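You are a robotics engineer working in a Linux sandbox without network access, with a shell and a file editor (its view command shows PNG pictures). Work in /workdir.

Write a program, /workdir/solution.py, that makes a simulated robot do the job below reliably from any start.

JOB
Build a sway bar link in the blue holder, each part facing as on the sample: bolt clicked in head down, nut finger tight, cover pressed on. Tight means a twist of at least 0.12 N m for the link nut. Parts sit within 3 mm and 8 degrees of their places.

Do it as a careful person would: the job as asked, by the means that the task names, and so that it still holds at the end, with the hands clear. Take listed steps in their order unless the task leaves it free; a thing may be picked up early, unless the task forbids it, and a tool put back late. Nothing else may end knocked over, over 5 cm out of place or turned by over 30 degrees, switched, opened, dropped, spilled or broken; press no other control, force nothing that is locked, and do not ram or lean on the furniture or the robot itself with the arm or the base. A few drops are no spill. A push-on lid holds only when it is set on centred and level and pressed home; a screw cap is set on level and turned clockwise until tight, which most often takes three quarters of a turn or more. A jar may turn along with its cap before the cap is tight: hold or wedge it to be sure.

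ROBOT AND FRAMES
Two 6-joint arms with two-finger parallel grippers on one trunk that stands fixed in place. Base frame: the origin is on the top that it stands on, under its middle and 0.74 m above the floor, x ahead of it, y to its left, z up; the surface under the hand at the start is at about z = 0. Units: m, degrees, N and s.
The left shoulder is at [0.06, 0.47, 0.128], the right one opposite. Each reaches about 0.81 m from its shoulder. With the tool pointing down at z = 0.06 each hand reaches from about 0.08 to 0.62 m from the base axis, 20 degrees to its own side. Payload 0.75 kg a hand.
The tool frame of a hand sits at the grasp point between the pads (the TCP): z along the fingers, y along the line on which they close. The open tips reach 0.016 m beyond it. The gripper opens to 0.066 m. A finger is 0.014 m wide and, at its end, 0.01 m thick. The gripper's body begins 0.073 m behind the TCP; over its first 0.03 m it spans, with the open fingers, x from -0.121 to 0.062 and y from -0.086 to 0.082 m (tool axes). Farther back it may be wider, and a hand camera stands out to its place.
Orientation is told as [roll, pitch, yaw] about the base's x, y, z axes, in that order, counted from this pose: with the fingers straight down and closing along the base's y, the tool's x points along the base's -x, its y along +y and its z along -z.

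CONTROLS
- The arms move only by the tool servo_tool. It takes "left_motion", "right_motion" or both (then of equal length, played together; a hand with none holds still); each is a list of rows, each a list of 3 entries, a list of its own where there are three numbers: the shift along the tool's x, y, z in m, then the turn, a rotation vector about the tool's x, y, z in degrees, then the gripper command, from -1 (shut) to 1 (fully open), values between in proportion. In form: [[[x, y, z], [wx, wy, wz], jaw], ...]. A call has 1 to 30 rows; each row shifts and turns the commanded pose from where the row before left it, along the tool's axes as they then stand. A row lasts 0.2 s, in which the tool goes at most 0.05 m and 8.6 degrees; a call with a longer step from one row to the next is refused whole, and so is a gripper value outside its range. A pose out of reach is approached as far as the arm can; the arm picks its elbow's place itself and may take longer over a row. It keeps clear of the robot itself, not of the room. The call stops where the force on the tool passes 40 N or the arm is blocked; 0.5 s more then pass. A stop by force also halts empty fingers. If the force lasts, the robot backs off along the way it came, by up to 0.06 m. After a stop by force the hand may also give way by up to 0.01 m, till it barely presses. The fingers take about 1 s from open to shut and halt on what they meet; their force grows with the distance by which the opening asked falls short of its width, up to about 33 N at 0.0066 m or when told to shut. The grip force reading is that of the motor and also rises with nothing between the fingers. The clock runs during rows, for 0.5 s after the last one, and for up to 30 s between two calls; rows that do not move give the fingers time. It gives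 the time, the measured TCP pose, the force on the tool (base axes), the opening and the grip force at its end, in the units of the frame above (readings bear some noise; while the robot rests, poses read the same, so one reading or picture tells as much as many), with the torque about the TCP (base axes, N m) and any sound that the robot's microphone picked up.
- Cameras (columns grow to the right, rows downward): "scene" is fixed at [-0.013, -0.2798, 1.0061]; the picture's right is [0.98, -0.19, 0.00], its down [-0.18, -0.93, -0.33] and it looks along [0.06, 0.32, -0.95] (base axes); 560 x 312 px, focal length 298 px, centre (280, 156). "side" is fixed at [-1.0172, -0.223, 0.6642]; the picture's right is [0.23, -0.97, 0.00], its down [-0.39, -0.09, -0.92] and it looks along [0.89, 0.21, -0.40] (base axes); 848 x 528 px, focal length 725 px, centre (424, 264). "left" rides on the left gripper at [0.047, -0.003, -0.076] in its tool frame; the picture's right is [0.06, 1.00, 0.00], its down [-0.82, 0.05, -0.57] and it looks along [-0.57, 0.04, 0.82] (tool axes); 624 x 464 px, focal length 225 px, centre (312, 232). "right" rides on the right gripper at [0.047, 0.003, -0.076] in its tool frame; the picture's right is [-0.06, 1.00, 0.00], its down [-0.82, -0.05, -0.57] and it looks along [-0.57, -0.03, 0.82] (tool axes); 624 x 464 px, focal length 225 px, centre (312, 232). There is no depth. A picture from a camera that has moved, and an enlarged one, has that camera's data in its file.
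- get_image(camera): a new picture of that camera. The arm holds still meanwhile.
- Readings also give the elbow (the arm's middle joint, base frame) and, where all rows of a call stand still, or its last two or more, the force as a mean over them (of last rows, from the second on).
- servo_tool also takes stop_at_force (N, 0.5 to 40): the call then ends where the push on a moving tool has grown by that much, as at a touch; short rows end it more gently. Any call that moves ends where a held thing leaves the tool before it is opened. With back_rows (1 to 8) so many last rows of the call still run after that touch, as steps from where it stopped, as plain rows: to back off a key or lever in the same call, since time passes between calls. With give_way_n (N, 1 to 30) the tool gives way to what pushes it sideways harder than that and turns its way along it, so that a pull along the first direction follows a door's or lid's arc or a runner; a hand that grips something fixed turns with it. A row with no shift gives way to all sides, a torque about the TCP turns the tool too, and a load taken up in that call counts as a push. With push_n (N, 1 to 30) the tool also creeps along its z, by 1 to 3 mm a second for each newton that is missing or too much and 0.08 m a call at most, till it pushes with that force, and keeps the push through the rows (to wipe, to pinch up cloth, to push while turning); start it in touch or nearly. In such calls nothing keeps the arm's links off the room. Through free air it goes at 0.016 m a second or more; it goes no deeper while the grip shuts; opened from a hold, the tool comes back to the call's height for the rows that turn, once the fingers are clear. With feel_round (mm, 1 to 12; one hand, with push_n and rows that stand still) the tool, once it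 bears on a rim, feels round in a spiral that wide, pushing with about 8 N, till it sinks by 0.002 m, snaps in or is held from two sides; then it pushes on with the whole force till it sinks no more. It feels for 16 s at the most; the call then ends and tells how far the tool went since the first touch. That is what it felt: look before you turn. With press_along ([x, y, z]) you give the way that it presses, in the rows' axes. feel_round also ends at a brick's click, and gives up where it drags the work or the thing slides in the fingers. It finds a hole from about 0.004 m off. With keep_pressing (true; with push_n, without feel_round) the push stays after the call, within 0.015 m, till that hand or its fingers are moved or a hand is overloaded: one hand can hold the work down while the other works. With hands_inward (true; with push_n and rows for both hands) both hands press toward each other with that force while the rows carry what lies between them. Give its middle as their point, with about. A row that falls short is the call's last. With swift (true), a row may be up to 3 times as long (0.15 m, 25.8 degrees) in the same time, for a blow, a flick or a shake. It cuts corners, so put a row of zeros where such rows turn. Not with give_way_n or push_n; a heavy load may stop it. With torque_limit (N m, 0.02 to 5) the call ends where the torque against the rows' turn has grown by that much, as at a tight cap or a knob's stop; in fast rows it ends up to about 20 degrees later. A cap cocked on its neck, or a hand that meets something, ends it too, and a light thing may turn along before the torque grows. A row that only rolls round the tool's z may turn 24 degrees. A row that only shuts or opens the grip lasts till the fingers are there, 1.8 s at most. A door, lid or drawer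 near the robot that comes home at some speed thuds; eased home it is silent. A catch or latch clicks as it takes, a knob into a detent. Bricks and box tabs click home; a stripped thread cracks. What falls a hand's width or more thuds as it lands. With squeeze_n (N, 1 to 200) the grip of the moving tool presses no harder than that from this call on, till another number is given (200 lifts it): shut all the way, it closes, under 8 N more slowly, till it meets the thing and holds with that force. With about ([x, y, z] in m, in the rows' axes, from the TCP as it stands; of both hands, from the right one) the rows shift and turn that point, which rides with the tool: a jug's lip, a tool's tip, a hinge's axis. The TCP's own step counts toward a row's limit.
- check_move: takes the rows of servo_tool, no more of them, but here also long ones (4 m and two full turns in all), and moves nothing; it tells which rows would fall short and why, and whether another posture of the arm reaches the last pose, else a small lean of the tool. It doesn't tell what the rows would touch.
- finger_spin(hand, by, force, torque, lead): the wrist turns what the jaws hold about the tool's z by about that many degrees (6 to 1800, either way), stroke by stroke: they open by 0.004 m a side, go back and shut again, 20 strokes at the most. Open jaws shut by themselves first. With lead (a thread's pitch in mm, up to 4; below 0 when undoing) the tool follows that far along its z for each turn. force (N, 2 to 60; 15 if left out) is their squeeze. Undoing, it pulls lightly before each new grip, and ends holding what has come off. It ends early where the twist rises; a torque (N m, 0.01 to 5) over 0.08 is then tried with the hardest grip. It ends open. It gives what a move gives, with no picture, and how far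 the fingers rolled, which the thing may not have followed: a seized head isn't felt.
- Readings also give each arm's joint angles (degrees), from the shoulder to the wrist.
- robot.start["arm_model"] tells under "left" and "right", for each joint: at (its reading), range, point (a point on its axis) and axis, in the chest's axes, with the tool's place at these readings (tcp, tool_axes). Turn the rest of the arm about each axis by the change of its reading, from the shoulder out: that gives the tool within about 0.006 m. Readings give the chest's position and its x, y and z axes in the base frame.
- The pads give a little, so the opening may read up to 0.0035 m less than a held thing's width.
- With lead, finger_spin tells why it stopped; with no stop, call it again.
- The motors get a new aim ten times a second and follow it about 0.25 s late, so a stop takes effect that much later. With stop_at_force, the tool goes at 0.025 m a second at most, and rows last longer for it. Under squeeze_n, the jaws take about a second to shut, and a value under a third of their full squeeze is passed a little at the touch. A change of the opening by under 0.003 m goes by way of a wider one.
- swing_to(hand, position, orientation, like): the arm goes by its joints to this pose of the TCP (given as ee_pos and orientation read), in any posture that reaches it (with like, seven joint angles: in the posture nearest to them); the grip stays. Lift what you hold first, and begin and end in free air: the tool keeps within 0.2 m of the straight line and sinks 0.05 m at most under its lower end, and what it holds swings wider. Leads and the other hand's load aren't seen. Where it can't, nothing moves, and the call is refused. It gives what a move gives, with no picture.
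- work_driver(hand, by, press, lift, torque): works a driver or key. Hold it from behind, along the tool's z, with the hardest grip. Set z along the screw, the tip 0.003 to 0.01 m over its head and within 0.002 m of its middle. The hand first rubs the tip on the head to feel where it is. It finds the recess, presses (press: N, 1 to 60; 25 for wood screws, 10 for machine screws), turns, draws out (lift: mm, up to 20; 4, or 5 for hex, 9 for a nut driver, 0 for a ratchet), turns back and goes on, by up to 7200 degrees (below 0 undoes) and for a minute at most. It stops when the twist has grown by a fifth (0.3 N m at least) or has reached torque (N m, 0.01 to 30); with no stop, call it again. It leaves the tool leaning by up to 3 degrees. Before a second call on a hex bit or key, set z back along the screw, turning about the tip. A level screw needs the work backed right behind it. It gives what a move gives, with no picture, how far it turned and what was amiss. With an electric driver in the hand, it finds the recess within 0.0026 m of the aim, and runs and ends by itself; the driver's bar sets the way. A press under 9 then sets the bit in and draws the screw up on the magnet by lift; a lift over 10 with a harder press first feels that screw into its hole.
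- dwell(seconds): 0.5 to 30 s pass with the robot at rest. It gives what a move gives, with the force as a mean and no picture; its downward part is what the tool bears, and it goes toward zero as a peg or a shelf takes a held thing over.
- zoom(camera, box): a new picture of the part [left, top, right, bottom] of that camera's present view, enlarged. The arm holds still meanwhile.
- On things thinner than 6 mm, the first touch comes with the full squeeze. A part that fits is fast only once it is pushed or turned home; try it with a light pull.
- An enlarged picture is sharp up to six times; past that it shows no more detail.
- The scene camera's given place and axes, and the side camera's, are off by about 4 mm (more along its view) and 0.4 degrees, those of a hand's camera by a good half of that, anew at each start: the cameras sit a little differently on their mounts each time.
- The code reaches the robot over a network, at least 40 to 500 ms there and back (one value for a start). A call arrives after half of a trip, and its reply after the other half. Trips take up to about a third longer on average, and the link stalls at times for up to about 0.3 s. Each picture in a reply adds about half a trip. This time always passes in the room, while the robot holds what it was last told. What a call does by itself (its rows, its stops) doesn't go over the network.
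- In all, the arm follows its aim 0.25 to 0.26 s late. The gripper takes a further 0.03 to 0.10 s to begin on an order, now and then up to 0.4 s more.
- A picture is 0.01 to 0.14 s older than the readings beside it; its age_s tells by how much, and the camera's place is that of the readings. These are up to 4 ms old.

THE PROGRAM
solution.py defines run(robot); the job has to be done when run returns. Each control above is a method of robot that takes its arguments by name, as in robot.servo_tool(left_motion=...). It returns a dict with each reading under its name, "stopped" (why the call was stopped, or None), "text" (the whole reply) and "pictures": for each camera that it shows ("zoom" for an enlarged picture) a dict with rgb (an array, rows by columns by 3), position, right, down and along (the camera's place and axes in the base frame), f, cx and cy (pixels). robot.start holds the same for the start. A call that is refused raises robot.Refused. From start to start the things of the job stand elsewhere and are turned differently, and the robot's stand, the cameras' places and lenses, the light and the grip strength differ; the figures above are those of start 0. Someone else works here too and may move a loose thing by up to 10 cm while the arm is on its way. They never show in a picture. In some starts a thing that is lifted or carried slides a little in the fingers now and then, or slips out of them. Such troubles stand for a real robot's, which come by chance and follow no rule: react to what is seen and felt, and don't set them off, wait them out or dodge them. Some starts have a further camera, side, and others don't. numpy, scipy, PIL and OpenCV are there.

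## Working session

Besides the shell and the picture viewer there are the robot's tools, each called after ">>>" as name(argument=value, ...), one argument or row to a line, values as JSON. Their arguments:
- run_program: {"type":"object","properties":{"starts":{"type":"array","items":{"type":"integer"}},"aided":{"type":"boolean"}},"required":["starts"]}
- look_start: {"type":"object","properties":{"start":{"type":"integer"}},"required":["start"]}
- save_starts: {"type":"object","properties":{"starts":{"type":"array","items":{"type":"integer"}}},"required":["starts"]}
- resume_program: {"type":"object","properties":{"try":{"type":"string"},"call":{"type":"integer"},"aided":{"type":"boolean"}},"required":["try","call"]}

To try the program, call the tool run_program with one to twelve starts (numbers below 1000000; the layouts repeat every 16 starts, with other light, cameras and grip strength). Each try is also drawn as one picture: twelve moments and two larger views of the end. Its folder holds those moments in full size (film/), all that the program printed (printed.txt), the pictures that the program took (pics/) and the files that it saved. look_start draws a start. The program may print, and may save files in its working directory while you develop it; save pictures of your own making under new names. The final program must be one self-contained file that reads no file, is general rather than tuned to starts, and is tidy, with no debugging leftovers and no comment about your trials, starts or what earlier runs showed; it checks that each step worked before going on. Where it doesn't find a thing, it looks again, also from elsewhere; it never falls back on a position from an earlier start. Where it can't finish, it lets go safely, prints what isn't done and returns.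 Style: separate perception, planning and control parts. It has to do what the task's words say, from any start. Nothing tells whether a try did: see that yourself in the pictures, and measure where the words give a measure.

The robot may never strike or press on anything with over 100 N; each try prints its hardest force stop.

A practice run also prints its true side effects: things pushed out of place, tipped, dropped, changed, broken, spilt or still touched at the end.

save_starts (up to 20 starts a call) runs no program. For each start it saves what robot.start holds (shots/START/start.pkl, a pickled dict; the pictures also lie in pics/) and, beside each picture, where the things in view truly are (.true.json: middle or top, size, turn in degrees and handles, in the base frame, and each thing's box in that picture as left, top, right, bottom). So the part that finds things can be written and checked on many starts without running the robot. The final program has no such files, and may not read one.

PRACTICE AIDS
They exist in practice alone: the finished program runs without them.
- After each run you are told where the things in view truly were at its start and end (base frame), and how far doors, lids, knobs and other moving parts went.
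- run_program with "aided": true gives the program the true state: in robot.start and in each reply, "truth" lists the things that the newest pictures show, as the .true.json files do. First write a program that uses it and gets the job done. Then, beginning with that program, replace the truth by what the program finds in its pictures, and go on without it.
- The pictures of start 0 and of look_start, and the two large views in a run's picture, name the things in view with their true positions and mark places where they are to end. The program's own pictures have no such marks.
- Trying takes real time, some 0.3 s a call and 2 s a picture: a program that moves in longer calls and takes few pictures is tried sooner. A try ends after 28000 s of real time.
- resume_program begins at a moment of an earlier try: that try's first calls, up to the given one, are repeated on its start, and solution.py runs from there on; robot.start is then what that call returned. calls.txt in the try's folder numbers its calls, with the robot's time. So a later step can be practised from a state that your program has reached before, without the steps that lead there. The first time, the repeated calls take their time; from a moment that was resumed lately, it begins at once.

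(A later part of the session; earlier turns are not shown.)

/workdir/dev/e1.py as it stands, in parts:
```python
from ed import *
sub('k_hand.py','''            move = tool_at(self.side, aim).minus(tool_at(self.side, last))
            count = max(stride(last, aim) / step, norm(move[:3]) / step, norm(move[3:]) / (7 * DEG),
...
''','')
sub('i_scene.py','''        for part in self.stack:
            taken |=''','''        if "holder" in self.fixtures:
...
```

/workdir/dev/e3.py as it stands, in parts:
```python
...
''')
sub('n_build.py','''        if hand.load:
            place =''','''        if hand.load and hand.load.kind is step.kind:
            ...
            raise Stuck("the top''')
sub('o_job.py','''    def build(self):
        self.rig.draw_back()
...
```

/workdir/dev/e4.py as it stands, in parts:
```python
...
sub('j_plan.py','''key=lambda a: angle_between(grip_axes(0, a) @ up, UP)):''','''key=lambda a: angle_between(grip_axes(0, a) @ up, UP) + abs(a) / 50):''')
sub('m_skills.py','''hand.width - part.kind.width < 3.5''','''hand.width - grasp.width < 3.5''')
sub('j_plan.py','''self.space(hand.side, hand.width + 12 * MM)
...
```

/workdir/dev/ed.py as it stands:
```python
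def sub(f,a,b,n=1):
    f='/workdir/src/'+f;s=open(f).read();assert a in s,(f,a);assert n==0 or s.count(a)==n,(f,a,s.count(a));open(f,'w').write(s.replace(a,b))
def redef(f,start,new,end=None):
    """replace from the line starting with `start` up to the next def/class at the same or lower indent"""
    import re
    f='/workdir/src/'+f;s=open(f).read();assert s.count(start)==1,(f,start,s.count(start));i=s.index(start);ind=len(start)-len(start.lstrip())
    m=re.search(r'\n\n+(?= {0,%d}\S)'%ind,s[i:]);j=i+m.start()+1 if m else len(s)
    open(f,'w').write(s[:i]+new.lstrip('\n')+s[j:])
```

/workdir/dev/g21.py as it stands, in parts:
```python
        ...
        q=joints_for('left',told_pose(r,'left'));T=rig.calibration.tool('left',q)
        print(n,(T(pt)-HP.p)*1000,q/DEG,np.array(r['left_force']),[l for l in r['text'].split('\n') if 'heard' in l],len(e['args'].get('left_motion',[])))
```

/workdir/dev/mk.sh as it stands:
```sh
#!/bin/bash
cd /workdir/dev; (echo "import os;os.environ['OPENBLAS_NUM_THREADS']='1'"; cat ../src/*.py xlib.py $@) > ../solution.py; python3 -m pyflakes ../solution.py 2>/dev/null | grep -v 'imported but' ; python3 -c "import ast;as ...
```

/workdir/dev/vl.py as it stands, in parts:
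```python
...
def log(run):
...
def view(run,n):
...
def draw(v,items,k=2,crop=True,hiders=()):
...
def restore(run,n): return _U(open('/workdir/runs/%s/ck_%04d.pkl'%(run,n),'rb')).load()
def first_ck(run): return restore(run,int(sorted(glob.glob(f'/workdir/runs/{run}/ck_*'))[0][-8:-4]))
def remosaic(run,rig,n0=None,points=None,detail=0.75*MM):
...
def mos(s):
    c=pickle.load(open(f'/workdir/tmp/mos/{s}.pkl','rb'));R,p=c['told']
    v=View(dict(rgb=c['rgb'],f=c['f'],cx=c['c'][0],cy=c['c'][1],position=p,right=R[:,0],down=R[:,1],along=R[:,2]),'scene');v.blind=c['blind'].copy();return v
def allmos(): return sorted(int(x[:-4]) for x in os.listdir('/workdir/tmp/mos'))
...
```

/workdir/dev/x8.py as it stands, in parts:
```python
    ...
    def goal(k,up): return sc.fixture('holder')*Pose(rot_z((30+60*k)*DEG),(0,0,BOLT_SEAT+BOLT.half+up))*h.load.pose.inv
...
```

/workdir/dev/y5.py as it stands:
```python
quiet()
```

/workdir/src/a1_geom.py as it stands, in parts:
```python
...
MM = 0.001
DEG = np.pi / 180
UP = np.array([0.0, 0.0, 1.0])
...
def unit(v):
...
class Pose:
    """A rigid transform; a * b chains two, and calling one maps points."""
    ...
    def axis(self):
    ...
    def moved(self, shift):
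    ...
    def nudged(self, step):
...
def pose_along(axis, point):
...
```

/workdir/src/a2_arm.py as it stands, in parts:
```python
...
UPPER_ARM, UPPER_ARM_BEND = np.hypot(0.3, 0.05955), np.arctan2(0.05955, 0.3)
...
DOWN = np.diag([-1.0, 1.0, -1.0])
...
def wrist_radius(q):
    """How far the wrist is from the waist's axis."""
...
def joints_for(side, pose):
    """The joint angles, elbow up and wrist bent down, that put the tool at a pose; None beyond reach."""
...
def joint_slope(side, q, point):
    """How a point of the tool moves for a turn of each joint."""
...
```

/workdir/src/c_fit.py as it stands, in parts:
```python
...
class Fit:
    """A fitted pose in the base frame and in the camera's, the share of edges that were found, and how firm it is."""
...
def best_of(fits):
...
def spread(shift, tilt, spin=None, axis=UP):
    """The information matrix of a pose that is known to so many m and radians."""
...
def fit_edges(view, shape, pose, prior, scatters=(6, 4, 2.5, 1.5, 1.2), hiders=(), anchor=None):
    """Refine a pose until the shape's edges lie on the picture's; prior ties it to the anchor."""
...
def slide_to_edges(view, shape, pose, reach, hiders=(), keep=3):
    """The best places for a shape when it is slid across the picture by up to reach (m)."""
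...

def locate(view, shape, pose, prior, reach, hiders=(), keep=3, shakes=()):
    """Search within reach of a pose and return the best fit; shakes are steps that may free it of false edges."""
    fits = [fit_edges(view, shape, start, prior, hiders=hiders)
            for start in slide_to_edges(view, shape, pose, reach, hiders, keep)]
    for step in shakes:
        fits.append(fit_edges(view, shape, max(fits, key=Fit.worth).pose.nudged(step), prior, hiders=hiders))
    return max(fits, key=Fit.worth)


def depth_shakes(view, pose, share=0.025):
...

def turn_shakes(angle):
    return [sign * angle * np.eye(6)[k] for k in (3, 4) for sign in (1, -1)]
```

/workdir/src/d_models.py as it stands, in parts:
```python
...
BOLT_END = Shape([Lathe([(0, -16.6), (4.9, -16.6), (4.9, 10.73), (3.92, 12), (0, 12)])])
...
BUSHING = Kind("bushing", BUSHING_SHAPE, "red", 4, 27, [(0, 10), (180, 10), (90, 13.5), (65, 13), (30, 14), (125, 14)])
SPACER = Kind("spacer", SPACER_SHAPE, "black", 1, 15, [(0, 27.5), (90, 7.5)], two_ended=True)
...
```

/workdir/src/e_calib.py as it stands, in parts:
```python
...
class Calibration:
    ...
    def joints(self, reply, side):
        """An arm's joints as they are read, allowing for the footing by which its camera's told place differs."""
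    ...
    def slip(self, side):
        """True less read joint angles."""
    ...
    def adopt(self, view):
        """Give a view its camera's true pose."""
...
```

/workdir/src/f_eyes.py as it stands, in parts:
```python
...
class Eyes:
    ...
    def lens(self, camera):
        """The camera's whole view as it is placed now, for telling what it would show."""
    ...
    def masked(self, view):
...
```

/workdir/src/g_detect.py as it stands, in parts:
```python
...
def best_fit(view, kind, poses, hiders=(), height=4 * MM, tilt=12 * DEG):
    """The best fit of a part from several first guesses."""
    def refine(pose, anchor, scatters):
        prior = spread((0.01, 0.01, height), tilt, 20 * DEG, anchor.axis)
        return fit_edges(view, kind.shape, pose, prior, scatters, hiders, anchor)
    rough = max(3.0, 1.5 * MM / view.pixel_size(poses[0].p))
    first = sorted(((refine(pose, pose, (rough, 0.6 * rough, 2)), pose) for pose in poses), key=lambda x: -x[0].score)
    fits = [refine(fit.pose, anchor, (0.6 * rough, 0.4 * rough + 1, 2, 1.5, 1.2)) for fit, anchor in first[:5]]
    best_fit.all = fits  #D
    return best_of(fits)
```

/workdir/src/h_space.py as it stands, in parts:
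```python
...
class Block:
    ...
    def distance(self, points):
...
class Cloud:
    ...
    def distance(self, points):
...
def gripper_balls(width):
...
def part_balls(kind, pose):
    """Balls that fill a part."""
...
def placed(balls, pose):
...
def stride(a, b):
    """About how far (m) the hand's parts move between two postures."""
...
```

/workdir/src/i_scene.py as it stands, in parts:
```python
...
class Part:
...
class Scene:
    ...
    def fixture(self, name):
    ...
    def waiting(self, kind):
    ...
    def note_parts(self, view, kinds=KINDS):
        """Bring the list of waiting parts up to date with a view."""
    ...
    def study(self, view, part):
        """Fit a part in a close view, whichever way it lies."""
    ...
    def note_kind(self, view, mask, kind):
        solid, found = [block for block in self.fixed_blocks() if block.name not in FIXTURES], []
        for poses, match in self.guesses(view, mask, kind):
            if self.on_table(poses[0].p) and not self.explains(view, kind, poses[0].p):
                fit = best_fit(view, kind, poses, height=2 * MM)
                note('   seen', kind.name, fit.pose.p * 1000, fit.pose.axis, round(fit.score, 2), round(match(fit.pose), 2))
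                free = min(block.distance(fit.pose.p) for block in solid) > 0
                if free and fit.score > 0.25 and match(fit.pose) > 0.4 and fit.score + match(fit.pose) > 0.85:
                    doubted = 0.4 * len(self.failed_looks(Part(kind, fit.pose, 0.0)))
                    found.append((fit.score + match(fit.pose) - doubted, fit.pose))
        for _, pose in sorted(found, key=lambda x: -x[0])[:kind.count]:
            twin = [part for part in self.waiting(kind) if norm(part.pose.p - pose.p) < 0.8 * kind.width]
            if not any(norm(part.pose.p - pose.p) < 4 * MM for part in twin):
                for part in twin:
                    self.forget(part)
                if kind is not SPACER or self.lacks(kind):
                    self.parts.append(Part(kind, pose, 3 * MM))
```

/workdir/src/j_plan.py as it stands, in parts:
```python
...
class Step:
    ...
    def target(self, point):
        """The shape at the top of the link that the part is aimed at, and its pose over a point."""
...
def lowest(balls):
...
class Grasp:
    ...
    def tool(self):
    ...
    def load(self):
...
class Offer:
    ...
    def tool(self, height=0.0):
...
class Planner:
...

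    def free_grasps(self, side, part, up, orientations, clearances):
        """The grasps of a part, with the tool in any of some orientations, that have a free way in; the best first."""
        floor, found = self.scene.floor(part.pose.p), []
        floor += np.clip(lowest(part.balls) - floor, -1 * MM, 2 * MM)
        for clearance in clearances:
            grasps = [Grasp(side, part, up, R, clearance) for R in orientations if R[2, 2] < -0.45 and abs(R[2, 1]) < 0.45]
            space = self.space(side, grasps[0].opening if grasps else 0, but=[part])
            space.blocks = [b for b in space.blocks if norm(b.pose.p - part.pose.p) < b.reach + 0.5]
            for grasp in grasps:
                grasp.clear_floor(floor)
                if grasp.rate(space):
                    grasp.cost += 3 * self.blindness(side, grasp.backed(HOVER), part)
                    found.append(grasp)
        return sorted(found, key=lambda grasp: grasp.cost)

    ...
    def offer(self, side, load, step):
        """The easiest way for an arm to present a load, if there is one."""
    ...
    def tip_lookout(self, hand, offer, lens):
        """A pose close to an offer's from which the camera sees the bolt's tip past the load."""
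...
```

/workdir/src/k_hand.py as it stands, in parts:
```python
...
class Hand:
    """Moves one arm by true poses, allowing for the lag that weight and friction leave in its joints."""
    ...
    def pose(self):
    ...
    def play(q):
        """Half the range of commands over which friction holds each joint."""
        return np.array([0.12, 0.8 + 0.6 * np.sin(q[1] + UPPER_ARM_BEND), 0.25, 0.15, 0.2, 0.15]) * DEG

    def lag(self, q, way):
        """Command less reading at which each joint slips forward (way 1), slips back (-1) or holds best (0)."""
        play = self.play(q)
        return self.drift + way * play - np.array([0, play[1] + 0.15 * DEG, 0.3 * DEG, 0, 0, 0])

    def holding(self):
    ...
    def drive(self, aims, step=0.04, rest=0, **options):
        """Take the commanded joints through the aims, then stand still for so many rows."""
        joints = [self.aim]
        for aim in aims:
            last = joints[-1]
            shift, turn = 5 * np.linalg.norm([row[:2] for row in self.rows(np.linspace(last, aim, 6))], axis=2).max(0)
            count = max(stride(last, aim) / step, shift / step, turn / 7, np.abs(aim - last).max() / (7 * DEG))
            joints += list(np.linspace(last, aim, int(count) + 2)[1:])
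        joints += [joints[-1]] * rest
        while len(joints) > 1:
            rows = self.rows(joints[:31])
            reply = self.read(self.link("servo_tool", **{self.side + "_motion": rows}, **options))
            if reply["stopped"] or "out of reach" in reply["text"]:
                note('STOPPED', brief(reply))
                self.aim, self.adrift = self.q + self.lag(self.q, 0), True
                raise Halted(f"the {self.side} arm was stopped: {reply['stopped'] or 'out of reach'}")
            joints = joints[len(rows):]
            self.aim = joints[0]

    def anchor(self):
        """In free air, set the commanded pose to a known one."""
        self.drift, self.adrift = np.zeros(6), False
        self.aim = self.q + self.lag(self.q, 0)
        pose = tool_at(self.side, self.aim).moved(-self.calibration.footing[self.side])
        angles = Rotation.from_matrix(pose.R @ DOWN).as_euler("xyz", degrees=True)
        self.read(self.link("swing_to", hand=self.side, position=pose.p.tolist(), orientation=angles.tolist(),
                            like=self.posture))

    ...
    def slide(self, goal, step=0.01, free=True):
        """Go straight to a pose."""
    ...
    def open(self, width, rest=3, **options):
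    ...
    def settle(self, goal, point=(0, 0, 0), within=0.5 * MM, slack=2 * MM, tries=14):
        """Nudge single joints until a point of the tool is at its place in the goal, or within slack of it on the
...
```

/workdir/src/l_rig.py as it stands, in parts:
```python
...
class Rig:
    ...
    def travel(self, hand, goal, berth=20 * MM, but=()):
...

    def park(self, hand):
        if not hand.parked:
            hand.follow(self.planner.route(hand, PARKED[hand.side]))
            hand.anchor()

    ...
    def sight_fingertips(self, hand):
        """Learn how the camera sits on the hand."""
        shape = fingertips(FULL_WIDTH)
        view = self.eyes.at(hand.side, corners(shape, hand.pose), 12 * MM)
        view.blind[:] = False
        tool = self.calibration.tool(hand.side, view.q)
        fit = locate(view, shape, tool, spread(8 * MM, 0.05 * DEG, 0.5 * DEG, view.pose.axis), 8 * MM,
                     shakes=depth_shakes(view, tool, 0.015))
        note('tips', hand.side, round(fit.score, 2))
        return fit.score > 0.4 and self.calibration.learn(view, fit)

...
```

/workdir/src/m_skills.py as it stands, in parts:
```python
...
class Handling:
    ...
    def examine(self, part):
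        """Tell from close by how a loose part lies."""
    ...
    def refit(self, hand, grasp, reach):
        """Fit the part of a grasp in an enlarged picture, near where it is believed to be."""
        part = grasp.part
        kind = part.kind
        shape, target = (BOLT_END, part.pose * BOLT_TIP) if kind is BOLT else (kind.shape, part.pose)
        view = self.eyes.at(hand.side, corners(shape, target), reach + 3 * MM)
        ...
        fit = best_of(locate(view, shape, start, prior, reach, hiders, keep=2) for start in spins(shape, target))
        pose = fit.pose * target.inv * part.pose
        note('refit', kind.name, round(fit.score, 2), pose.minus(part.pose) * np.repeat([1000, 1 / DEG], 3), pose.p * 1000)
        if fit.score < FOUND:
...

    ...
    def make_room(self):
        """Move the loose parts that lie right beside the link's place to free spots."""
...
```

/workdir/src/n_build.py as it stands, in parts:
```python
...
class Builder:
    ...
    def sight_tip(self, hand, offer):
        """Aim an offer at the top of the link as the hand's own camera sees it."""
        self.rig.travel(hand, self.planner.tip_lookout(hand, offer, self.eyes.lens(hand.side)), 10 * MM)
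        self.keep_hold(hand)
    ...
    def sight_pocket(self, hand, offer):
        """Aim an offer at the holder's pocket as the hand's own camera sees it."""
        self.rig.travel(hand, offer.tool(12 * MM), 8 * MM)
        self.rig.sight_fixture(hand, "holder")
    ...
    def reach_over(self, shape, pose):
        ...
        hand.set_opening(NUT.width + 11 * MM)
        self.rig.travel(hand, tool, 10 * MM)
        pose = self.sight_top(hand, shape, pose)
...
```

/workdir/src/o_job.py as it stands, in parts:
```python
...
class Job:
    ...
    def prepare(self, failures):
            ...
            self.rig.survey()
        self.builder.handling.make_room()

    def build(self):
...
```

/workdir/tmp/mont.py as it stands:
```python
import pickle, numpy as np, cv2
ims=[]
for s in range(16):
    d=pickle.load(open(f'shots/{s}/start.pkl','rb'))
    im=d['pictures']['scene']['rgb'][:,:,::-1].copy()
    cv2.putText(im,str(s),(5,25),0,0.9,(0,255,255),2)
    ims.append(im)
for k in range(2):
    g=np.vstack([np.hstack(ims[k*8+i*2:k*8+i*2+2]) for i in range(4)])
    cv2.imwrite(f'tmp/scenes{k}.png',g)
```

View /workdir/tmp/a.png

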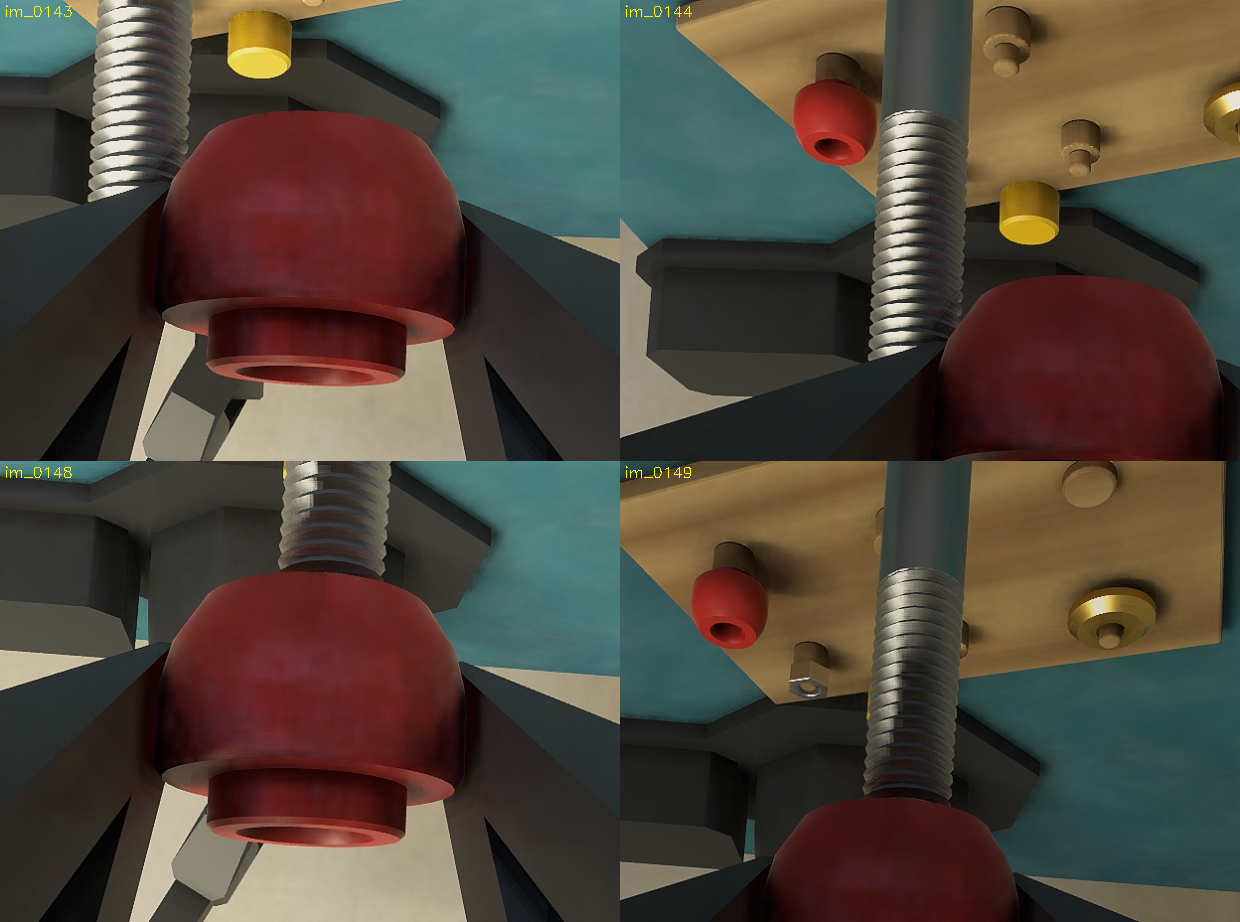

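```bash
cd /workdir/dev; python3 - <<'E'
from vl import *
run='046_start112';L=log(run)
rig=restore(run,141);h=rig.hands['left'];C=rig.calibration
def vw(n):
    v=view(run,n);m=max(k for k in L if k<n and L[k]['fn']=='servo_tool');v.q=rig.calibration.joints(L[m]['r'],v.source);return rig.calibration.adopt(v)
for n,p in ((144,[68.62,-54.31,171.67]),(149,[69.01,-53.98,172.77])):
    v=vw(n);tool=C.tool('left',v.q);lp=tool*h.load.pose
    print(n,'tool',tool.p*1000,'load',lp.p*1000,lp.axis,'cam',v.pose.p*1000,'lowest',lowest(part_balls(BUSHING,lp))*1000, 'fingers',lowest(placed(gripper_balls(0.026)[:66],tool))*1000)
    cv2.imwrite(f'/workdir/tmp/t{n}.png',draw(v,[(BOLT_END,Pose(None,np.array(p)*MM)),(BUSHING.shape,lp)],crop=False))
print(rig.scene.fixture('holder').p*1000, C.slip('left')/DEG)
for n in range(150,164):
    if L[n]['fn']=='servo_tool':
        q=C.joints(L[n]['r'],'left');print(n,(C.tool('left',q)*h.load.pose).p*1000,L[n]['r']['left_force'],L[n]['r']['left_wrist_torque'])
E
awk -F'[][]' '$2>=160 && $2<=175' ../runs/046_start112/notes.txt | cut -c1-200; python3 mont.py 2 700 ../tmp/t144.png ../tmp/t149.png
```

```text
144 tool [ 85.76 -40.11 203.27] load [ 86.09 -44.61 194.1 ] [-0.03 -0.04  1.  ] cam [ 82.75  45.24 218.58] lowest 183.5457310904085 fingers 185.93355216888236
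149 tool [ 68.05 -49.88 206.22] load [ 68.04 -54.66 197.2 ] [ 0.02 -0.01  1.  ] cam [ 64.74  35.9  218.87] lowest 186.80718824107052 fingers 189.16801058010222
[ 70.12 -52.55   0.  ] [ 1.12 -0.93 -0.05 -3.22  0.84 -2.28]
150 [ 67.69 -54.35 197.41] [1.9, -3.6, -4.5] [-0.3, 0.06, 0.02]
151 [ 67.3  -54.35 198.07] [0.6, -11.6, 0.3] [0.3, -0.13, -0.02]
152 [ 67.05 -54.46 198.34] [1.1, -12.0, 1.1] [0.36, 0.08, 0.0]
153 [ 67.36 -54.08 198.04] [1.9, -6.0, -4.2] [-0.29, 0.12, 0.08]
154 [ 66.41 -53.95 198.06] [0.2, -4.1, -4.1] [-0.14, 0.05, -0.02]
155 [ 67.15 -53.96 198.41] [1.5, -4.4, -4.4] [-0.05, 0.04, -0.01]
156 [ 67.22 -54.38 199.1 ] [0.3, -8.0, 2.5] [0.34, 0.05, 0.07]
157 [ 67.76 -54.34 199.15] [1.3, -2.9, -1.4] [-0.14, 0.09, 0.01]
158 [ 67.56 -54.33 199.11] [2.3, -7.2, 0.4] [-0.27, 0.09, -0.01]
159 [ 67.32 -53.43 198.57] [-0.4, -14.2, 0.0] [0.21, -0.18, -0.05]
160 [ 68.67 -53.54 198.94] [-0.5, 1.5, -3.5] [-0.22, 0.02, -0.02]
162 [ 68.88 -53.74 195.98] [1.4, 14.3, 6.0] [-0.14, 0.04, 0.0]
163 [ 67.79 -52.93 197.67] [-0.6, -12.6, -0.7] [0.35, -0.07, -0.06]
[160] settled 11 [0.12 0.04 0.16] 0.12 [0.04 1.14 0.63]
[161] load 0.79 [-0.01 -0.01  0.03 -0.14  0.03 -0.14] [3.86 0.13 9.48] [-44.08  -0.18 -36.6 ]
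[161] settled 0 [0.35 0.   0.64] 0.36 [-0.21  0.98  0.83]
[162] sunk [0.03 0.26 0.87]
[164] load 0.8 [ 0.01 -0.   -0.02 -0.17  0.05 -0.14] [3.87 0.13 9.46] [-44.11  -0.18 -36.56]
[167] settled 3 [0.17 0.03 0.16] 0.17 [-0.05  1.05  0.61]
[168] load 0.8 [-0.    0.   -0.01 -0.11 -0.02 -0.08] [3.87 0.13 9.45] [-44.1   -0.19 -36.57]
[168] settled 0 [0.34 0.19 0.57] 0.36 [-0.21  0.93  0.74]
[169] sunk [-0.7  -0.16  1.68]
[171] load 0.78 [-0.    0.   -0.   -0.11  0.03 -0.08] [3.87 0.13 9.45] [-44.12  -0.19 -36.55]
[174] settled 3 [ 0.23 -0.33  0.25] 0.39 [-0.09  1.14  0.21]
[175] load 0.79 [ 0.   -0.   -0.   -0.17  0.   -0.14] [3.88 0.13 9.44] [-44.13  -0.19 -36.54]
[175] settled 0 [ 0.36 -0.06  0.76] 0.38 [-0.28  1.    0.43]
```

View /workdir/tmp/a.png

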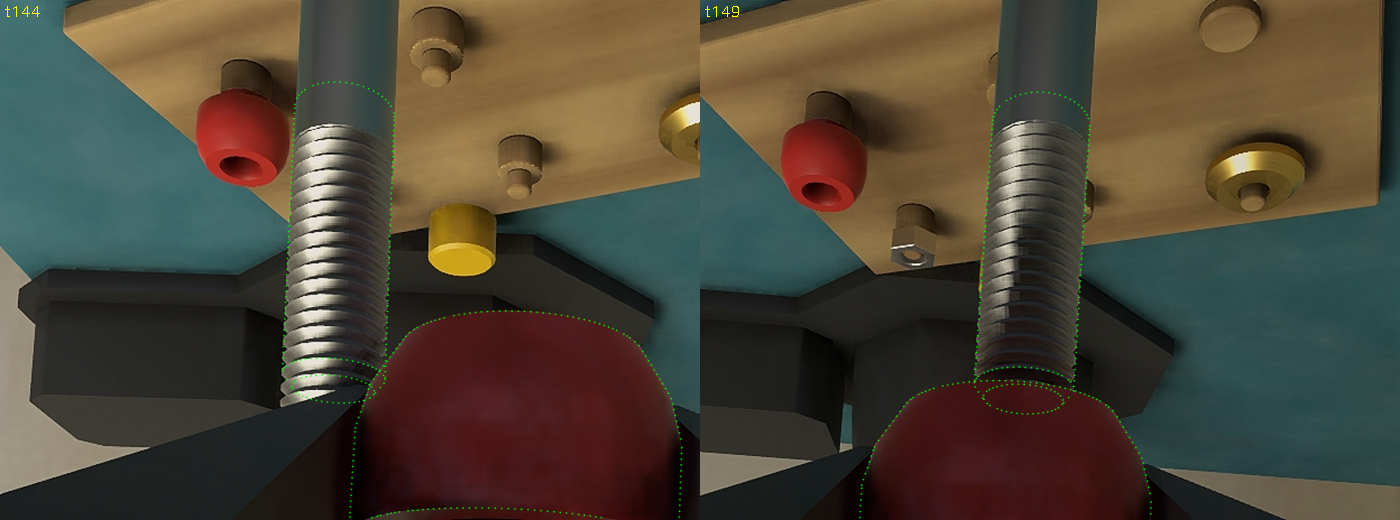

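```bash
cd /workdir/dev; cat > sag.py <<'E'
from vl import *
D=[]
for d in sorted(glob.glob('/workdir/runs/04[06]_start*'))+sorted(glob.glob('/workdir/runs/037_start*')):
    run=os.path.basename(d)
    try: L=log(run);C=first_ck(run);C=getattr(C,'rig',C).calibration
    except Exception as e: print(run,'skip',repr(e)[:60]);continue
    aim={'left':None,'right':None}
    for n,e in sorted(L.items()):
        a=e['args'];r=e['r']
        if e['fn']=='swing_to':
            s=a['hand'];aim[s]=Pose(Rotation.from_euler('xyz',a['orientation'],degrees=True).as_matrix()@DOWN,a['position']).moved(C.footing[s])
        if e['fn']=='servo_tool':
            s='left' if 'left_motion' in a else 'right'
            if r['stopped'] or 'out of reach' in r['text']: aim[s]=None
            if aim[s] is None: continue
            Q=[joints_for(s,aim[s])]
            for row in a[s+'_motion']:
                aim[s]=aim[s]*Pose(Rotation.from_rotvec(np.array(row[1])*DEG).as_matrix(),row[0]);Q.append(joints_for(s,aim[s]))
            if any(x is None for x in Q): continue
            if len(Q)>6 and stride(Q[0],Q[-1])>0.1:
                q=C.joints(r,s);D.append((run,n,s,q,Q[-1]-q,Q[-1]-Q[-4],r[s+'_width'],a[s+'_motion'][-1][2]))
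pickle.dump(D,open('/workdir/tmp/sag.pkl','wb'));print(len(D))
E
python3 sag.py; python3 - <<'E'
from vl import *
D=pickle.load(open('/workdir/tmp/sag.pkl','rb'))
q=np.array([d[3] for d in D]);e=np.array([d[4] for d in D]);v=np.array([d[5] for d in D]);S=[d[2] for d in D]
def grav(s,q):
    # torque-like levers: vertical motion of tool COM, wrist, elbow per joint
    J=joint_slope(s,q,(-0.005,0,-0.12))[2]
    return J
G=np.array([grav(s,x) for s,x in zip(S,q)])
for j in range(6):
    m=np.abs(v[:,j])>0.7*DEG;w=np.sign(v[m,j])
    X=np.c_[np.ones(m.sum()),w,G[m,j],w*np.abs(G[m,j])];y=e[m,j]/DEG
    W=np.ones(len(y))
    for _ in range(10):
        c=np.linalg.lstsq(X*W[:,None],y*W,rcond=None)[0];res=y-X@c;W=1/np.sqrt(1+(res/0.3)**2)
    old=np.array([(ww*Hand.play(x)-np.array([0,Hand.play(x)[1]+0.15*DEG,0.3*DEG,0,0,0]))[j]/DEG for x,ww in zip(q[m],w)])
    print(j,m.sum(),'coef',c,'G range',np.percentile(G[m,j],[2,50,98]).round(3),'new',np.percentile(np.abs(res),[50,90,99]),'old',np.percentile(np.abs(y-old),[50,90,99]))
E
```

```text
1845
0 1056 coef [0.   0.27 0.   0.  ] G range [0. 0. 0.] new [0.17 0.5  1.14] old [0.19 0.57 1.29]
1 1347 coef [0.26 0.28 3.41 1.97] G range [-0.54 -0.31 -0.1 ] new [0.15 0.43 1.43] old [0.22 0.56 1.53]
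2 1443 coef [-0.3   0.32  0.29  0.75] G range [-0.34 -0.3  -0.24] new [0.18 0.55 1.12] old [0.3  0.73 1.25]
3 411 coef [0.01 0.15 6.56 1.73] G range [-0.06  0.    0.04] new [0.11 0.3  0.71] old [0.14 0.41 0.78]
4 1400 coef [0.01 0.26 2.51 2.54] G range [-0.04 -0.02  0.03] new [0.18 0.45 0.82] old [0.2  0.53 0.89]
5 1213 coef [-0.06  0.35 80.23  9.1 ] G range [-0. -0.  0.] new [0.22 0.85 2.13] old [0.28 1.   2.36]
```

```bash
cd /workdir/dev; python3 - <<'E'
from vl import *
D=pickle.load(open('/workdir/tmp/sag.pkl','rb'))
q=np.array([d[3] for d in D]);e=np.array([d[4] for d in D]);v=np.array([d[5] for d in D]);S=[d[2] for d in D];K=np.array([d[0][4:]+d[2][0] for d in D])
G=np.array([joint_slope(s,x,(-0.005,0,-0.12))[2] for s,x in zip(S,q)])
glob_={1:(0.26,3.41,1.97),2:(-0.3,0.29,0.75),3:(0,6.5,1.7),4:(0,2.5,2.5),0:(0,0,0),5:(0,0,0)}
R={j:[] for j in range(6)}
for k in sorted(set(K)):
    out=[]
    for j in range(6):
        m=(np.abs(v[:,j])>0.7*DEG)&(K==k)
        if m.sum()<8: out.append('      -     ');continue
        w=np.sign(v[m,j]);b,g,gw=glob_[j]
        X=np.c_[np.ones(m.sum()),w];y=e[m,j]/DEG-b-g*G[m,j]-gw*w*np.abs(G[m,j]);W=np.ones(len(y))
        for _ in range(10):
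            c=np.linalg.lstsq(X*W[:,None],y*W,rcond=None)[0];res=y-X@c;W=1/np.sqrt(1+(res/0.3)**2)
        R[j]+=list(res);out.append('%5.2f %5.2f '%tuple(c))
    if k[5:8] in('112','111','109','110','97l','97r','99l','99r','104','108'): print(k.ljust(10),'|'.join(out))
for j in R: print(j,np.percentile(np.abs(R[j]),[50,90,99]))
for d in D:
    if d[0]=='046_start112' and 125<d[1]<200: print(d[1],d[3]/DEG,d[4]/DEG,np.sign(d[5]))
E
```

```text
start104l  -0.00  0.25 | 0.01  0.29 |-0.03  0.29 | 0.03  0.13 |-0.00  0.26 | 0.02  0.33 
start104r   0.04  0.27 |-0.00  0.28 | 0.03  0.20 |      -     | 0.04  0.22 |-0.17  0.38 
start108l  -0.01  0.27 | 0.07  0.24 |-0.06  0.40 |-0.07  0.21 | 0.01  0.29 | 0.04  0.25 
start108r  -0.02  0.28 | 0.06  0.27 |-0.10  0.32 |      -     | 0.04  0.28 |-0.16  0.31 
start109l   0.04  0.29 | 0.00  0.38 |-0.01  0.29 |      -     |-0.00  0.23 | 0.01  0.24 
start109r   0.09  0.15 | 0.00  0.35 |-0.04  0.26 | 0.04  0.17 | 0.13  0.34 |-0.07  0.43 
start110l   0.00  0.19 |-0.24  0.32 | 0.35  0.37 | 0.00  0.17 |-0.24  0.26 |-0.20  0.24 
start110r  -0.03  0.19 | 0.08  0.19 |-0.09  0.31 |      -     | 0.07  0.30 |-0.11  0.41 
start111l  -0.12  0.29 | 0.03  0.14 |-0.00  0.28 |-0.04  0.17 | 0.02  0.19 |-0.10  0.24 
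start111r   0.02  0.29 | 0.01  0.33 | 0.01  0.29 |      -     |-0.03  0.18 | 0.04  0.33 
start112l  -0.14  0.16 | 0.06  0.20 |-0.21  0.29 |      -     | 0.15  0.25 | 0.09  0.23 
start112r  -0.02  0.21 | 0.07  0.23 |-0.06  0.32 |-0.10  0.22 | 0.02  0.23 | 0.01  0.53 
start97l   -0.07  0.34 |-0.14  0.45 | 0.32  0.62 |      -     |-0.28  0.36 |-0.02  0.43 
start97r   -0.20  0.37 |-0.19  0.35 | 0.24  0.40 | 0.21  0.19 | 0.12  0.17 |-0.26  0.41 
start99l    0.20  0.43 |-0.10  0.27 |-0.00  0.41 |-0.16  0.20 | 0.06  0.30 |-0.08  0.40 
start99r   -0.10  0.35 |-0.00  0.39 | 0.04  0.35 |      -     | 0.07  0.37 | 0.03  0.27 
0 [0.14 0.45 1.24]
1 [0.14 0.39 1.37]
2 [0.16 0.5  1.14]
3 [0.1  0.29 0.65]
4 [0.16 0.42 0.81]
5 [0.19 0.77 2.  ]
127 [88.59  5.16 89.18 -0.91 76.48  1.98] [-0.31 -2.13 -0.84  0.21  0.14 -0.37] [-1. -1. -1.  1.  1. -1.]
128 [ 88.01 -11.83 127.3   -0.51  41.22   2.78] [-0.18 -1.7   0.39  0.27 -0.76 -0.27] [-1. -1.  1.  1. -1.  1.]
130 [ -0.45 -26.68 106.15  -0.14 102.04   2.52] [-0.43 -0.79 -1.16 -0.07  0.28 -0.02] [-1. -1. -1.  1.  1. -1.]
132 [-118.58  -16.96  142.71    3.12   43.98    2.41] [-0.46 -0.25  0.21  0.1  -0.1  -0.13] [-1.  1.  1.  1. -1. -1.]
134 [-153.48   -6.56  145.73   56.04   51.18   58.59] [-0.91  0.26  0.46  1.41  0.49 -0.67] [-1.  1.  1.  1.  1. -1.]
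142 [-87.43   3.93 104.04  -1.43  24.15  10.34] [-2.48  0.5  -0.88  1.52 -1.38 -3.34] [-1.  1.  1.  1. -1. -1.]
```

```bash
cd /workdir/dev; python3 - <<'E'
from vl import *
D=pickle.load(open('/workdir/tmp/sag.pkl','rb'))
q=np.array([d[3] for d in D]);e=np.array([d[4] for d in D]);v=np.array([d[5] for d in D]);S=[d[2] for d in D]
G=-np.array([joint_slope(s,x,(-0.005,0,-0.12))[2] for s,x in zip(S,q)])
wr=np.array([wrist_radius(x) for x in q]);sn=np.sin(q[:,1]+UPPER_ARM_BEND)
def fit(j,F,sg):
    m=v[:,j]*sg>0.7*DEG;X=np.c_[np.ones(m.sum()),F[m]];y=e[m,j]/DEG;W=np.ones(len(y))
    for _ in range(10):
        c=np.linalg.lstsq(X*W[:,None],y*W,rcond=None)[0];res=y-X@c;W=1/np.sqrt(1+(res/0.3)**2)
    return m.sum(),c,np.percentile(np.abs(res),[50,90])
for sg in (1,-1):
    for nm,F in (('G',G[:,1]),('wr',wr),('sin',sn),('both',np.c_[G[:,1],sn])): print('shoulder',sg,nm,*fit(1,F,sg))
    for nm,F in (('G',G[:,2]),('none',0*wr)): print('elbow',sg,nm,*fit(2,F,sg))
E
```

```text
shoulder 1 G 667 [ 0.54 -1.43] [0.13 0.42]
shoulder 1 wr 667 [ 0.49 -1.34] [0.14 0.42]
shoulder 1 sin 667 [ 0.12 -0.43] [0.14 0.41]
shoulder 1 both 667 [ 0.6  -1.63  0.06] [0.13 0.42]
elbow 1 G 854 [0.02 0.46] [0.17 0.52]
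elbow 1 none 854 [0.16 0.  ] [0.17 0.53]
shoulder -1 G 680 [-0.03 -5.38] [0.16 0.44]
shoulder -1 wr 680 [-0.09 -5.49] [0.18 0.48]
shoulder -1 sin 680 [-1.7  -1.68] [0.18 0.49]
shoulder -1 both 680 [ 0.07 -5.69  0.1 ] [0.16 0.44]
elbow -1 G 589 [-0.63 -1.04] [0.22 0.6 ]
elbow -1 none 589 [-0.93  0.  ] [0.22 0.61]
```

```bash
cd /workdir/dev; cp -r ../src ../tmp/src_bak_ctx8; python3 - <<'E'
from ed import *
sub('k_hand.py','np.array([0.12, 0.8 + 0.6 * np.sin(q[1] + UPPER_ARM_BEND), 0.25, 0.15, 0.2, 0.15]) * DEG','np.array([0.15, 0.3 + 2.05 * wrist_radius(q), 0.45, 0.15, 0.2, 0.15]) * DEG')
sub('k_hand.py','''        play = self.play(q)
        return self.drift + way * play - np.array([0, play[1] + 0.15 * DEG, 0.3 * DEG, 0, 0, 0])
''','''        sag = np.array([0, 3.4 * wrist_radius(q) - 0.2, 0.38, 0, 0, 0]) * DEG
        return self.drift + way * self.play(q) - sag
''')
sub('l_rig.py','''    def park(self, hand):
''','''    def come_down(self, hand, goal):
        """Go to a pose close over something by way of a higher one, as a long move may end too low."""
        self.travel(hand, goal.moved(14 * MM * UP), 15 * MM)
        hand.slide(goal.moved(2 * MM * UP))
        hand.settle(goal, within=2 * MM, tries=4)

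    def park(self, hand):
''')
sub('n_build.py','self.rig.travel(hand, self.planner.tip_lookout(hand, offer, self.eyes.lens(hand.side)), 10 * MM)','self.rig.come_down(hand, self.planner.tip_lookout(hand, offer, self.eyes.lens(hand.side)))')
sub('n_build.py','self.rig.travel(hand, offer.tool(12 * MM), 8 * MM)','self.rig.come_down(hand, offer.tool(12 * MM))')
sub('n_build.py','self.rig.travel(hand, tool, 10 * MM)','self.rig.come_down(hand, tool)')
redef('c_fit.py','def locate(','''
def locate(view, shape, pose, prior, reach, hiders=(), keep=3):
    """Search within reach of a pose and return the best fit."""
    return max((fit_edges(view, shape, start, prior, hiders=hiders)
                for start in slide_to_edges(view, shape, pose, reach, hiders, keep)), key=Fit.worth)


def shaken(view, shape, fit, prior, steps, hiders=()):
    """The best of a fit and those begun some steps away, which may free it of a shadow's or a highlight's edge."""
    for step in steps:
        fit = max(fit, fit_edges(view, shape, fit.pose.nudged(step), prior, hiders=hiders), key=Fit.worth)
    return fit
''')
sub('c_fit.py','''def turn_shakes(angle):
    return [sign * angle * np.eye(6)[k] for k in (3, 4) for sign in (1, -1)]
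''','''def turn_shakes(angle):
    return [sign * angle * np.eye(6)[k] for k in (3, 4) for sign in (1, -1)]


def rod_shakes(view, pose):
    """Steps for a long part: along its axis, in depth, and turning either way across its axis."""
    across = unit(np.cross(pose.axis, pose.p - view.pose.p))
    steps = [np.r_[0, 0, 0, 4 * DEG * axis] for axis in (np.cross(pose.axis, across), across)] + [np.r_[4 * MM * pose.axis, 0, 0, 0]]
    return [sign * step for step in steps for sign in (1, -1)] + depth_shakes(view, pose)
''')
sub('l_rig.py','''        fit = locate(view, shape, tool, spread(8 * MM, 0.05 * DEG, 0.5 * DEG, view.pose.axis), 8 * MM,
                     shakes=depth_shakes(view, tool, 0.015))
''','''        prior = spread(8 * MM, 0.05 * DEG, 0.5 * DEG, view.pose.axis)
        fit = shaken(view, shape, locate(view, shape, tool, prior, 8 * MM), prior, depth_shakes(view, tool, 0.015))
''')
sub('g_detect.py','''    best_fit.all = fits  #D
    return best_of(fits)''','''    best_fit.all = fits  #D
    return settled(view, kind, best_of(fits), hiders)


def settled(view, kind, fit, hiders=()):
    """A fit of the spacer, which shows few edges, tried again from slightly different poses; any other as it is."""
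    for _ in range(2 if kind is SPACER and fit.score > 0.15 else 0):
        prior = spread((5 * MM, 5 * MM, 2 * MM), 4 * DEG, 20 * DEG, fit.pose.axis)
        fit = shaken(view, kind.shape, fit, prior, rod_shakes(view, fit.pose), hiders)
    return fit''')
sub('m_skills.py','''        pose = fit.pose * target.inv * part.pose
''','''        fit = settled(view, kind, fit, hiders)
        pose = fit.pose * target.inv * part.pose
''')
sub('i_scene.py','''                free = min(block.distance(fit.pose.p) for block in solid) > 0
''','''                free = min(block.distance(fit.pose(np.outer([-0.7, 0, 0.7], kind.half * UP))).min() for block in solid) > 0
''')
sub('o_job.py','''        self.builder.handling.make_room()
''','''        for part in self.scene.waiting(SPACER):
            self.builder.handling.examine(part)
        self.builder.handling.make_room()
''')
E
cat > t2.py <<'E'
from vl import *
run='046_start111'
job=restore(run,240);rig=job.rig;S=rig.scene
L=log(run)
def vw(n):
    v=view(run,n);m=max(k for k in L if k<n and L[k]['fn']=='servo_tool');v.q=rig.calibration.joints(L[m]['r'],v.source);rig.hands['left'].width=L[m]['r']['left_width'];return rig.eyes.masked(rig.calibration.adopt(v))
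for n,p,ax in ((282,[240.42,81.91,8.74],[-0.87,-0.49,0.01]),(298,[238.41,83.85,7.5],[-0.87,-0.49,-0.02]),(258,[45.2,340.78,8.33],[-0.99,0.1,-0.04])):
    t=time.time();f=S.study(vw(n),Part(SPACER,pose_along(unit(np.array(ax)),np.array(p)*MM),0));print(n,f.score,f.pose.p*1000,f.pose.axis,time.time()-t)
for n,p,ax in ((284,[238.09,84.31,9.92],[-0.9,-0.43,0.1]),(300,[238.09,84.31,9.92],[-0.9,-0.43,0.1]),(330,[238.09,84.31,9.92],[-0.9,-0.43,0.1]),(332,[238.09,84.31,9.92],[-0.9,-0.43,0.1]),(263,[47.02,342.46,6.67],[-1,0.07,-0.01]),(265,[51.18,340.63,10.6],[-1,0.07,-0.01])):
    v=vw(n);po=pose_along(unit(np.array(ax)),np.array(p)*MM);prior = spread((5 * MM, 5 * MM, 1.5 * MM), 4 * DEG, 20 * DEG, po.axis)
    f=locate(v,SPACER.shape,po,prior,8*MM,keep=2);t=time.time();g=settled(v,SPACER,f);print(n,round(f.score,2),round(g.score,2),g.pose.p*1000,g.pose.axis,time.time()-t)
r=first_ck(run).rig;v=remosaic(run,r);r.scene.parts=[p for p in r.scene.parts if p.kind is not SPACER];t=time.time();r.scene.note_parts(v,[SPACER]);print([p.pose.p for p in r.scene.waiting(SPACER)],time.time()-t)
E
python3 t2.py
```

```text
282 0.45846979441594915 [238.21  84.23   9.75] [-0.9  -0.42  0.11] 1.4909794330596924
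298 0.4585917145822212 [238.19  84.38   9.94] [-0.91 -0.41  0.12] 1.4066574573516846
258 0.6388034753782739 [ 47.02 342.49   6.76] [-1.    0.07 -0.01] 1.6346478462219238
284 0.28 0.66 [238.59  83.58  10.27] [-0.87 -0.49  0.  ] 0.522453784942627
300 0.22 0.52 [238.78  85.     9.19] [-0.87 -0.5  -0.01] 0.48457956314086914
330 0.32 0.54 [237.82  82.49  10.83] [-0.87 -0.49 -0.  ] 0.6722385883331299
332 0.25 0.52 [237.99  82.62  11.02] [-0.87 -0.49 -0.  ] 0.7033741474151611
263 0.51 0.59 [ 46.56 341.03  10.26] [-1.    0.08 -0.02] 0.5546724796295166
265 0.52 0.53 [ 46.66 341.8    7.97] [-1.    0.08 -0.04] 0.4688687324523926
   seen spacer [ 32.67 -50.01   0.82] [0.11 0.17 0.98] 0.23 0.68
   seen spacer [ 45.16 339.66  11.01] [-0.99  0.1  -0.05] 0.7 0.79
   seen spacer [ 346.38 -159.37  -23.45] [0.02 0.05 1.  ] 0.49 0.31
   seen spacer [ 330.31 -140.23   27.2 ] [-0.11  0.03  0.99] 0.5 0.24
   seen spacer [  45.02 -167.08   14.69] [-0.02  0.05  1.  ] 0.51 0.67
   seen spacer [ 310.24 -150.33   62.81] [-0.17  0.09  0.98] 0.53 0.69
[array([0.05, 0.34, 0.01])] 4.990101099014282
```

```bash
cd /workdir/dev; python3 - <<'E'
from ed import *
redef('c_fit.py','def shaken(','''
def shaken(view, shape, fit, prior, steps, hiders=(), anchor=None):
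    """The best of a fit and those begun some steps away, which may free it of a shadow's or a highlight's edge."""
    for step in steps:
        fit = max(fit, fit_edges(view, shape, fit.pose.nudged(step), prior, hiders=hiders, anchor=anchor), key=Fit.worth)
    return fit
''')
redef('c_fit.py','def rod_shakes(','''
def rod_shakes(view, pose):
    """Steps for a long part: turning either way across its axis, along it, and toward the camera or away."""
    sight_line = unit(pose.p - view.pose.p)
    across = unit(np.cross(pose.axis, sight_line))
    steps = ([np.r_[0, 0, 0, 4 * DEG * axis] for axis in (np.cross(pose.axis, across), across)]
             + [np.r_[shift, 0, 0, 0] for shift in (4 * MM * pose.axis, 2.5 * MM * sight_line)])
    return [sign * step for step in steps for sign in (1, -1)]
''')
redef('g_detect.py','def settled(','''
def settled(view, kind, fit, hiders=()):
    """A fit of the spacer, which shows few edges, tried again from slightly different poses; any other as it is."""
    if kind is not SPACER or fit.score < 0.15:
        return fit
    prior = spread((5 * MM, 5 * MM, 1.5 * MM), 4 * DEG, 20 * DEG, fit.pose.axis)
    return shaken(view, kind.shape, fit, prior, 2 * rod_shakes(view, fit.pose), hiders, fit.pose)
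''')
E
python3 t2.py; ./mk.sh y5.py
```

```text
282 0.4578771473604541 [238.23  84.2    9.7 ] [-0.9  -0.42  0.11] 1.3026728630065918
298 0.45388349598909866 [237.96  84.61  10.3 ] [-0.9  -0.43  0.1 ] 1.2395613193511963
258 0.6358026188678393 [ 47.02 342.46   6.67] [-1.    0.07 -0.01] 1.3421273231506348
284 0.28 0.65 [238.51  83.54  10.13] [-0.87 -0.5   0.01] 0.45392513275146484
300 0.22 0.52 [238.77  85.     9.2 ] [-0.87 -0.5  -0.01] 0.49086856842041016
330 0.32 0.44 [236.18  81.57  10.44] [-0.87 -0.49 -0.01] 0.6054332256317139
332 0.25 0.52 [237.99  82.62  11.03] [-0.87 -0.49 -0.  ] 0.579808235168457
263 0.51 0.59 [ 46.54 341.03  10.28] [-1.    0.07 -0.01] 0.4100978374481201
265 0.52 0.53 [ 46.66 341.8    7.99] [-1.    0.08 -0.04] 0.4400601387023926
   seen spacer [ 29.95 -50.35  27.5 ] [0.1  0.16 0.98] 0.23 0.67
   seen spacer [ 45.46 340.83   7.97] [-1.    0.09 -0.04] 0.69 0.79
   seen spacer [ 327.23 -155.73   27.13] [-0.01  0.05  1.  ] 0.47 0.27
   seen spacer [ 327.21 -139.75   27.32] [0.01 0.01 1.  ] 0.51 0.22
   seen spacer [  42.51 -165.16   36.68] [-0.03  0.05  1.  ] 0.51 0.67
   seen spacer [ 323.31 -153.3    27.84] [-0.16  0.09  0.98] 0.51 0.69
[array([0.05, 0.34, 0.01])] 3.6437597274780273
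```

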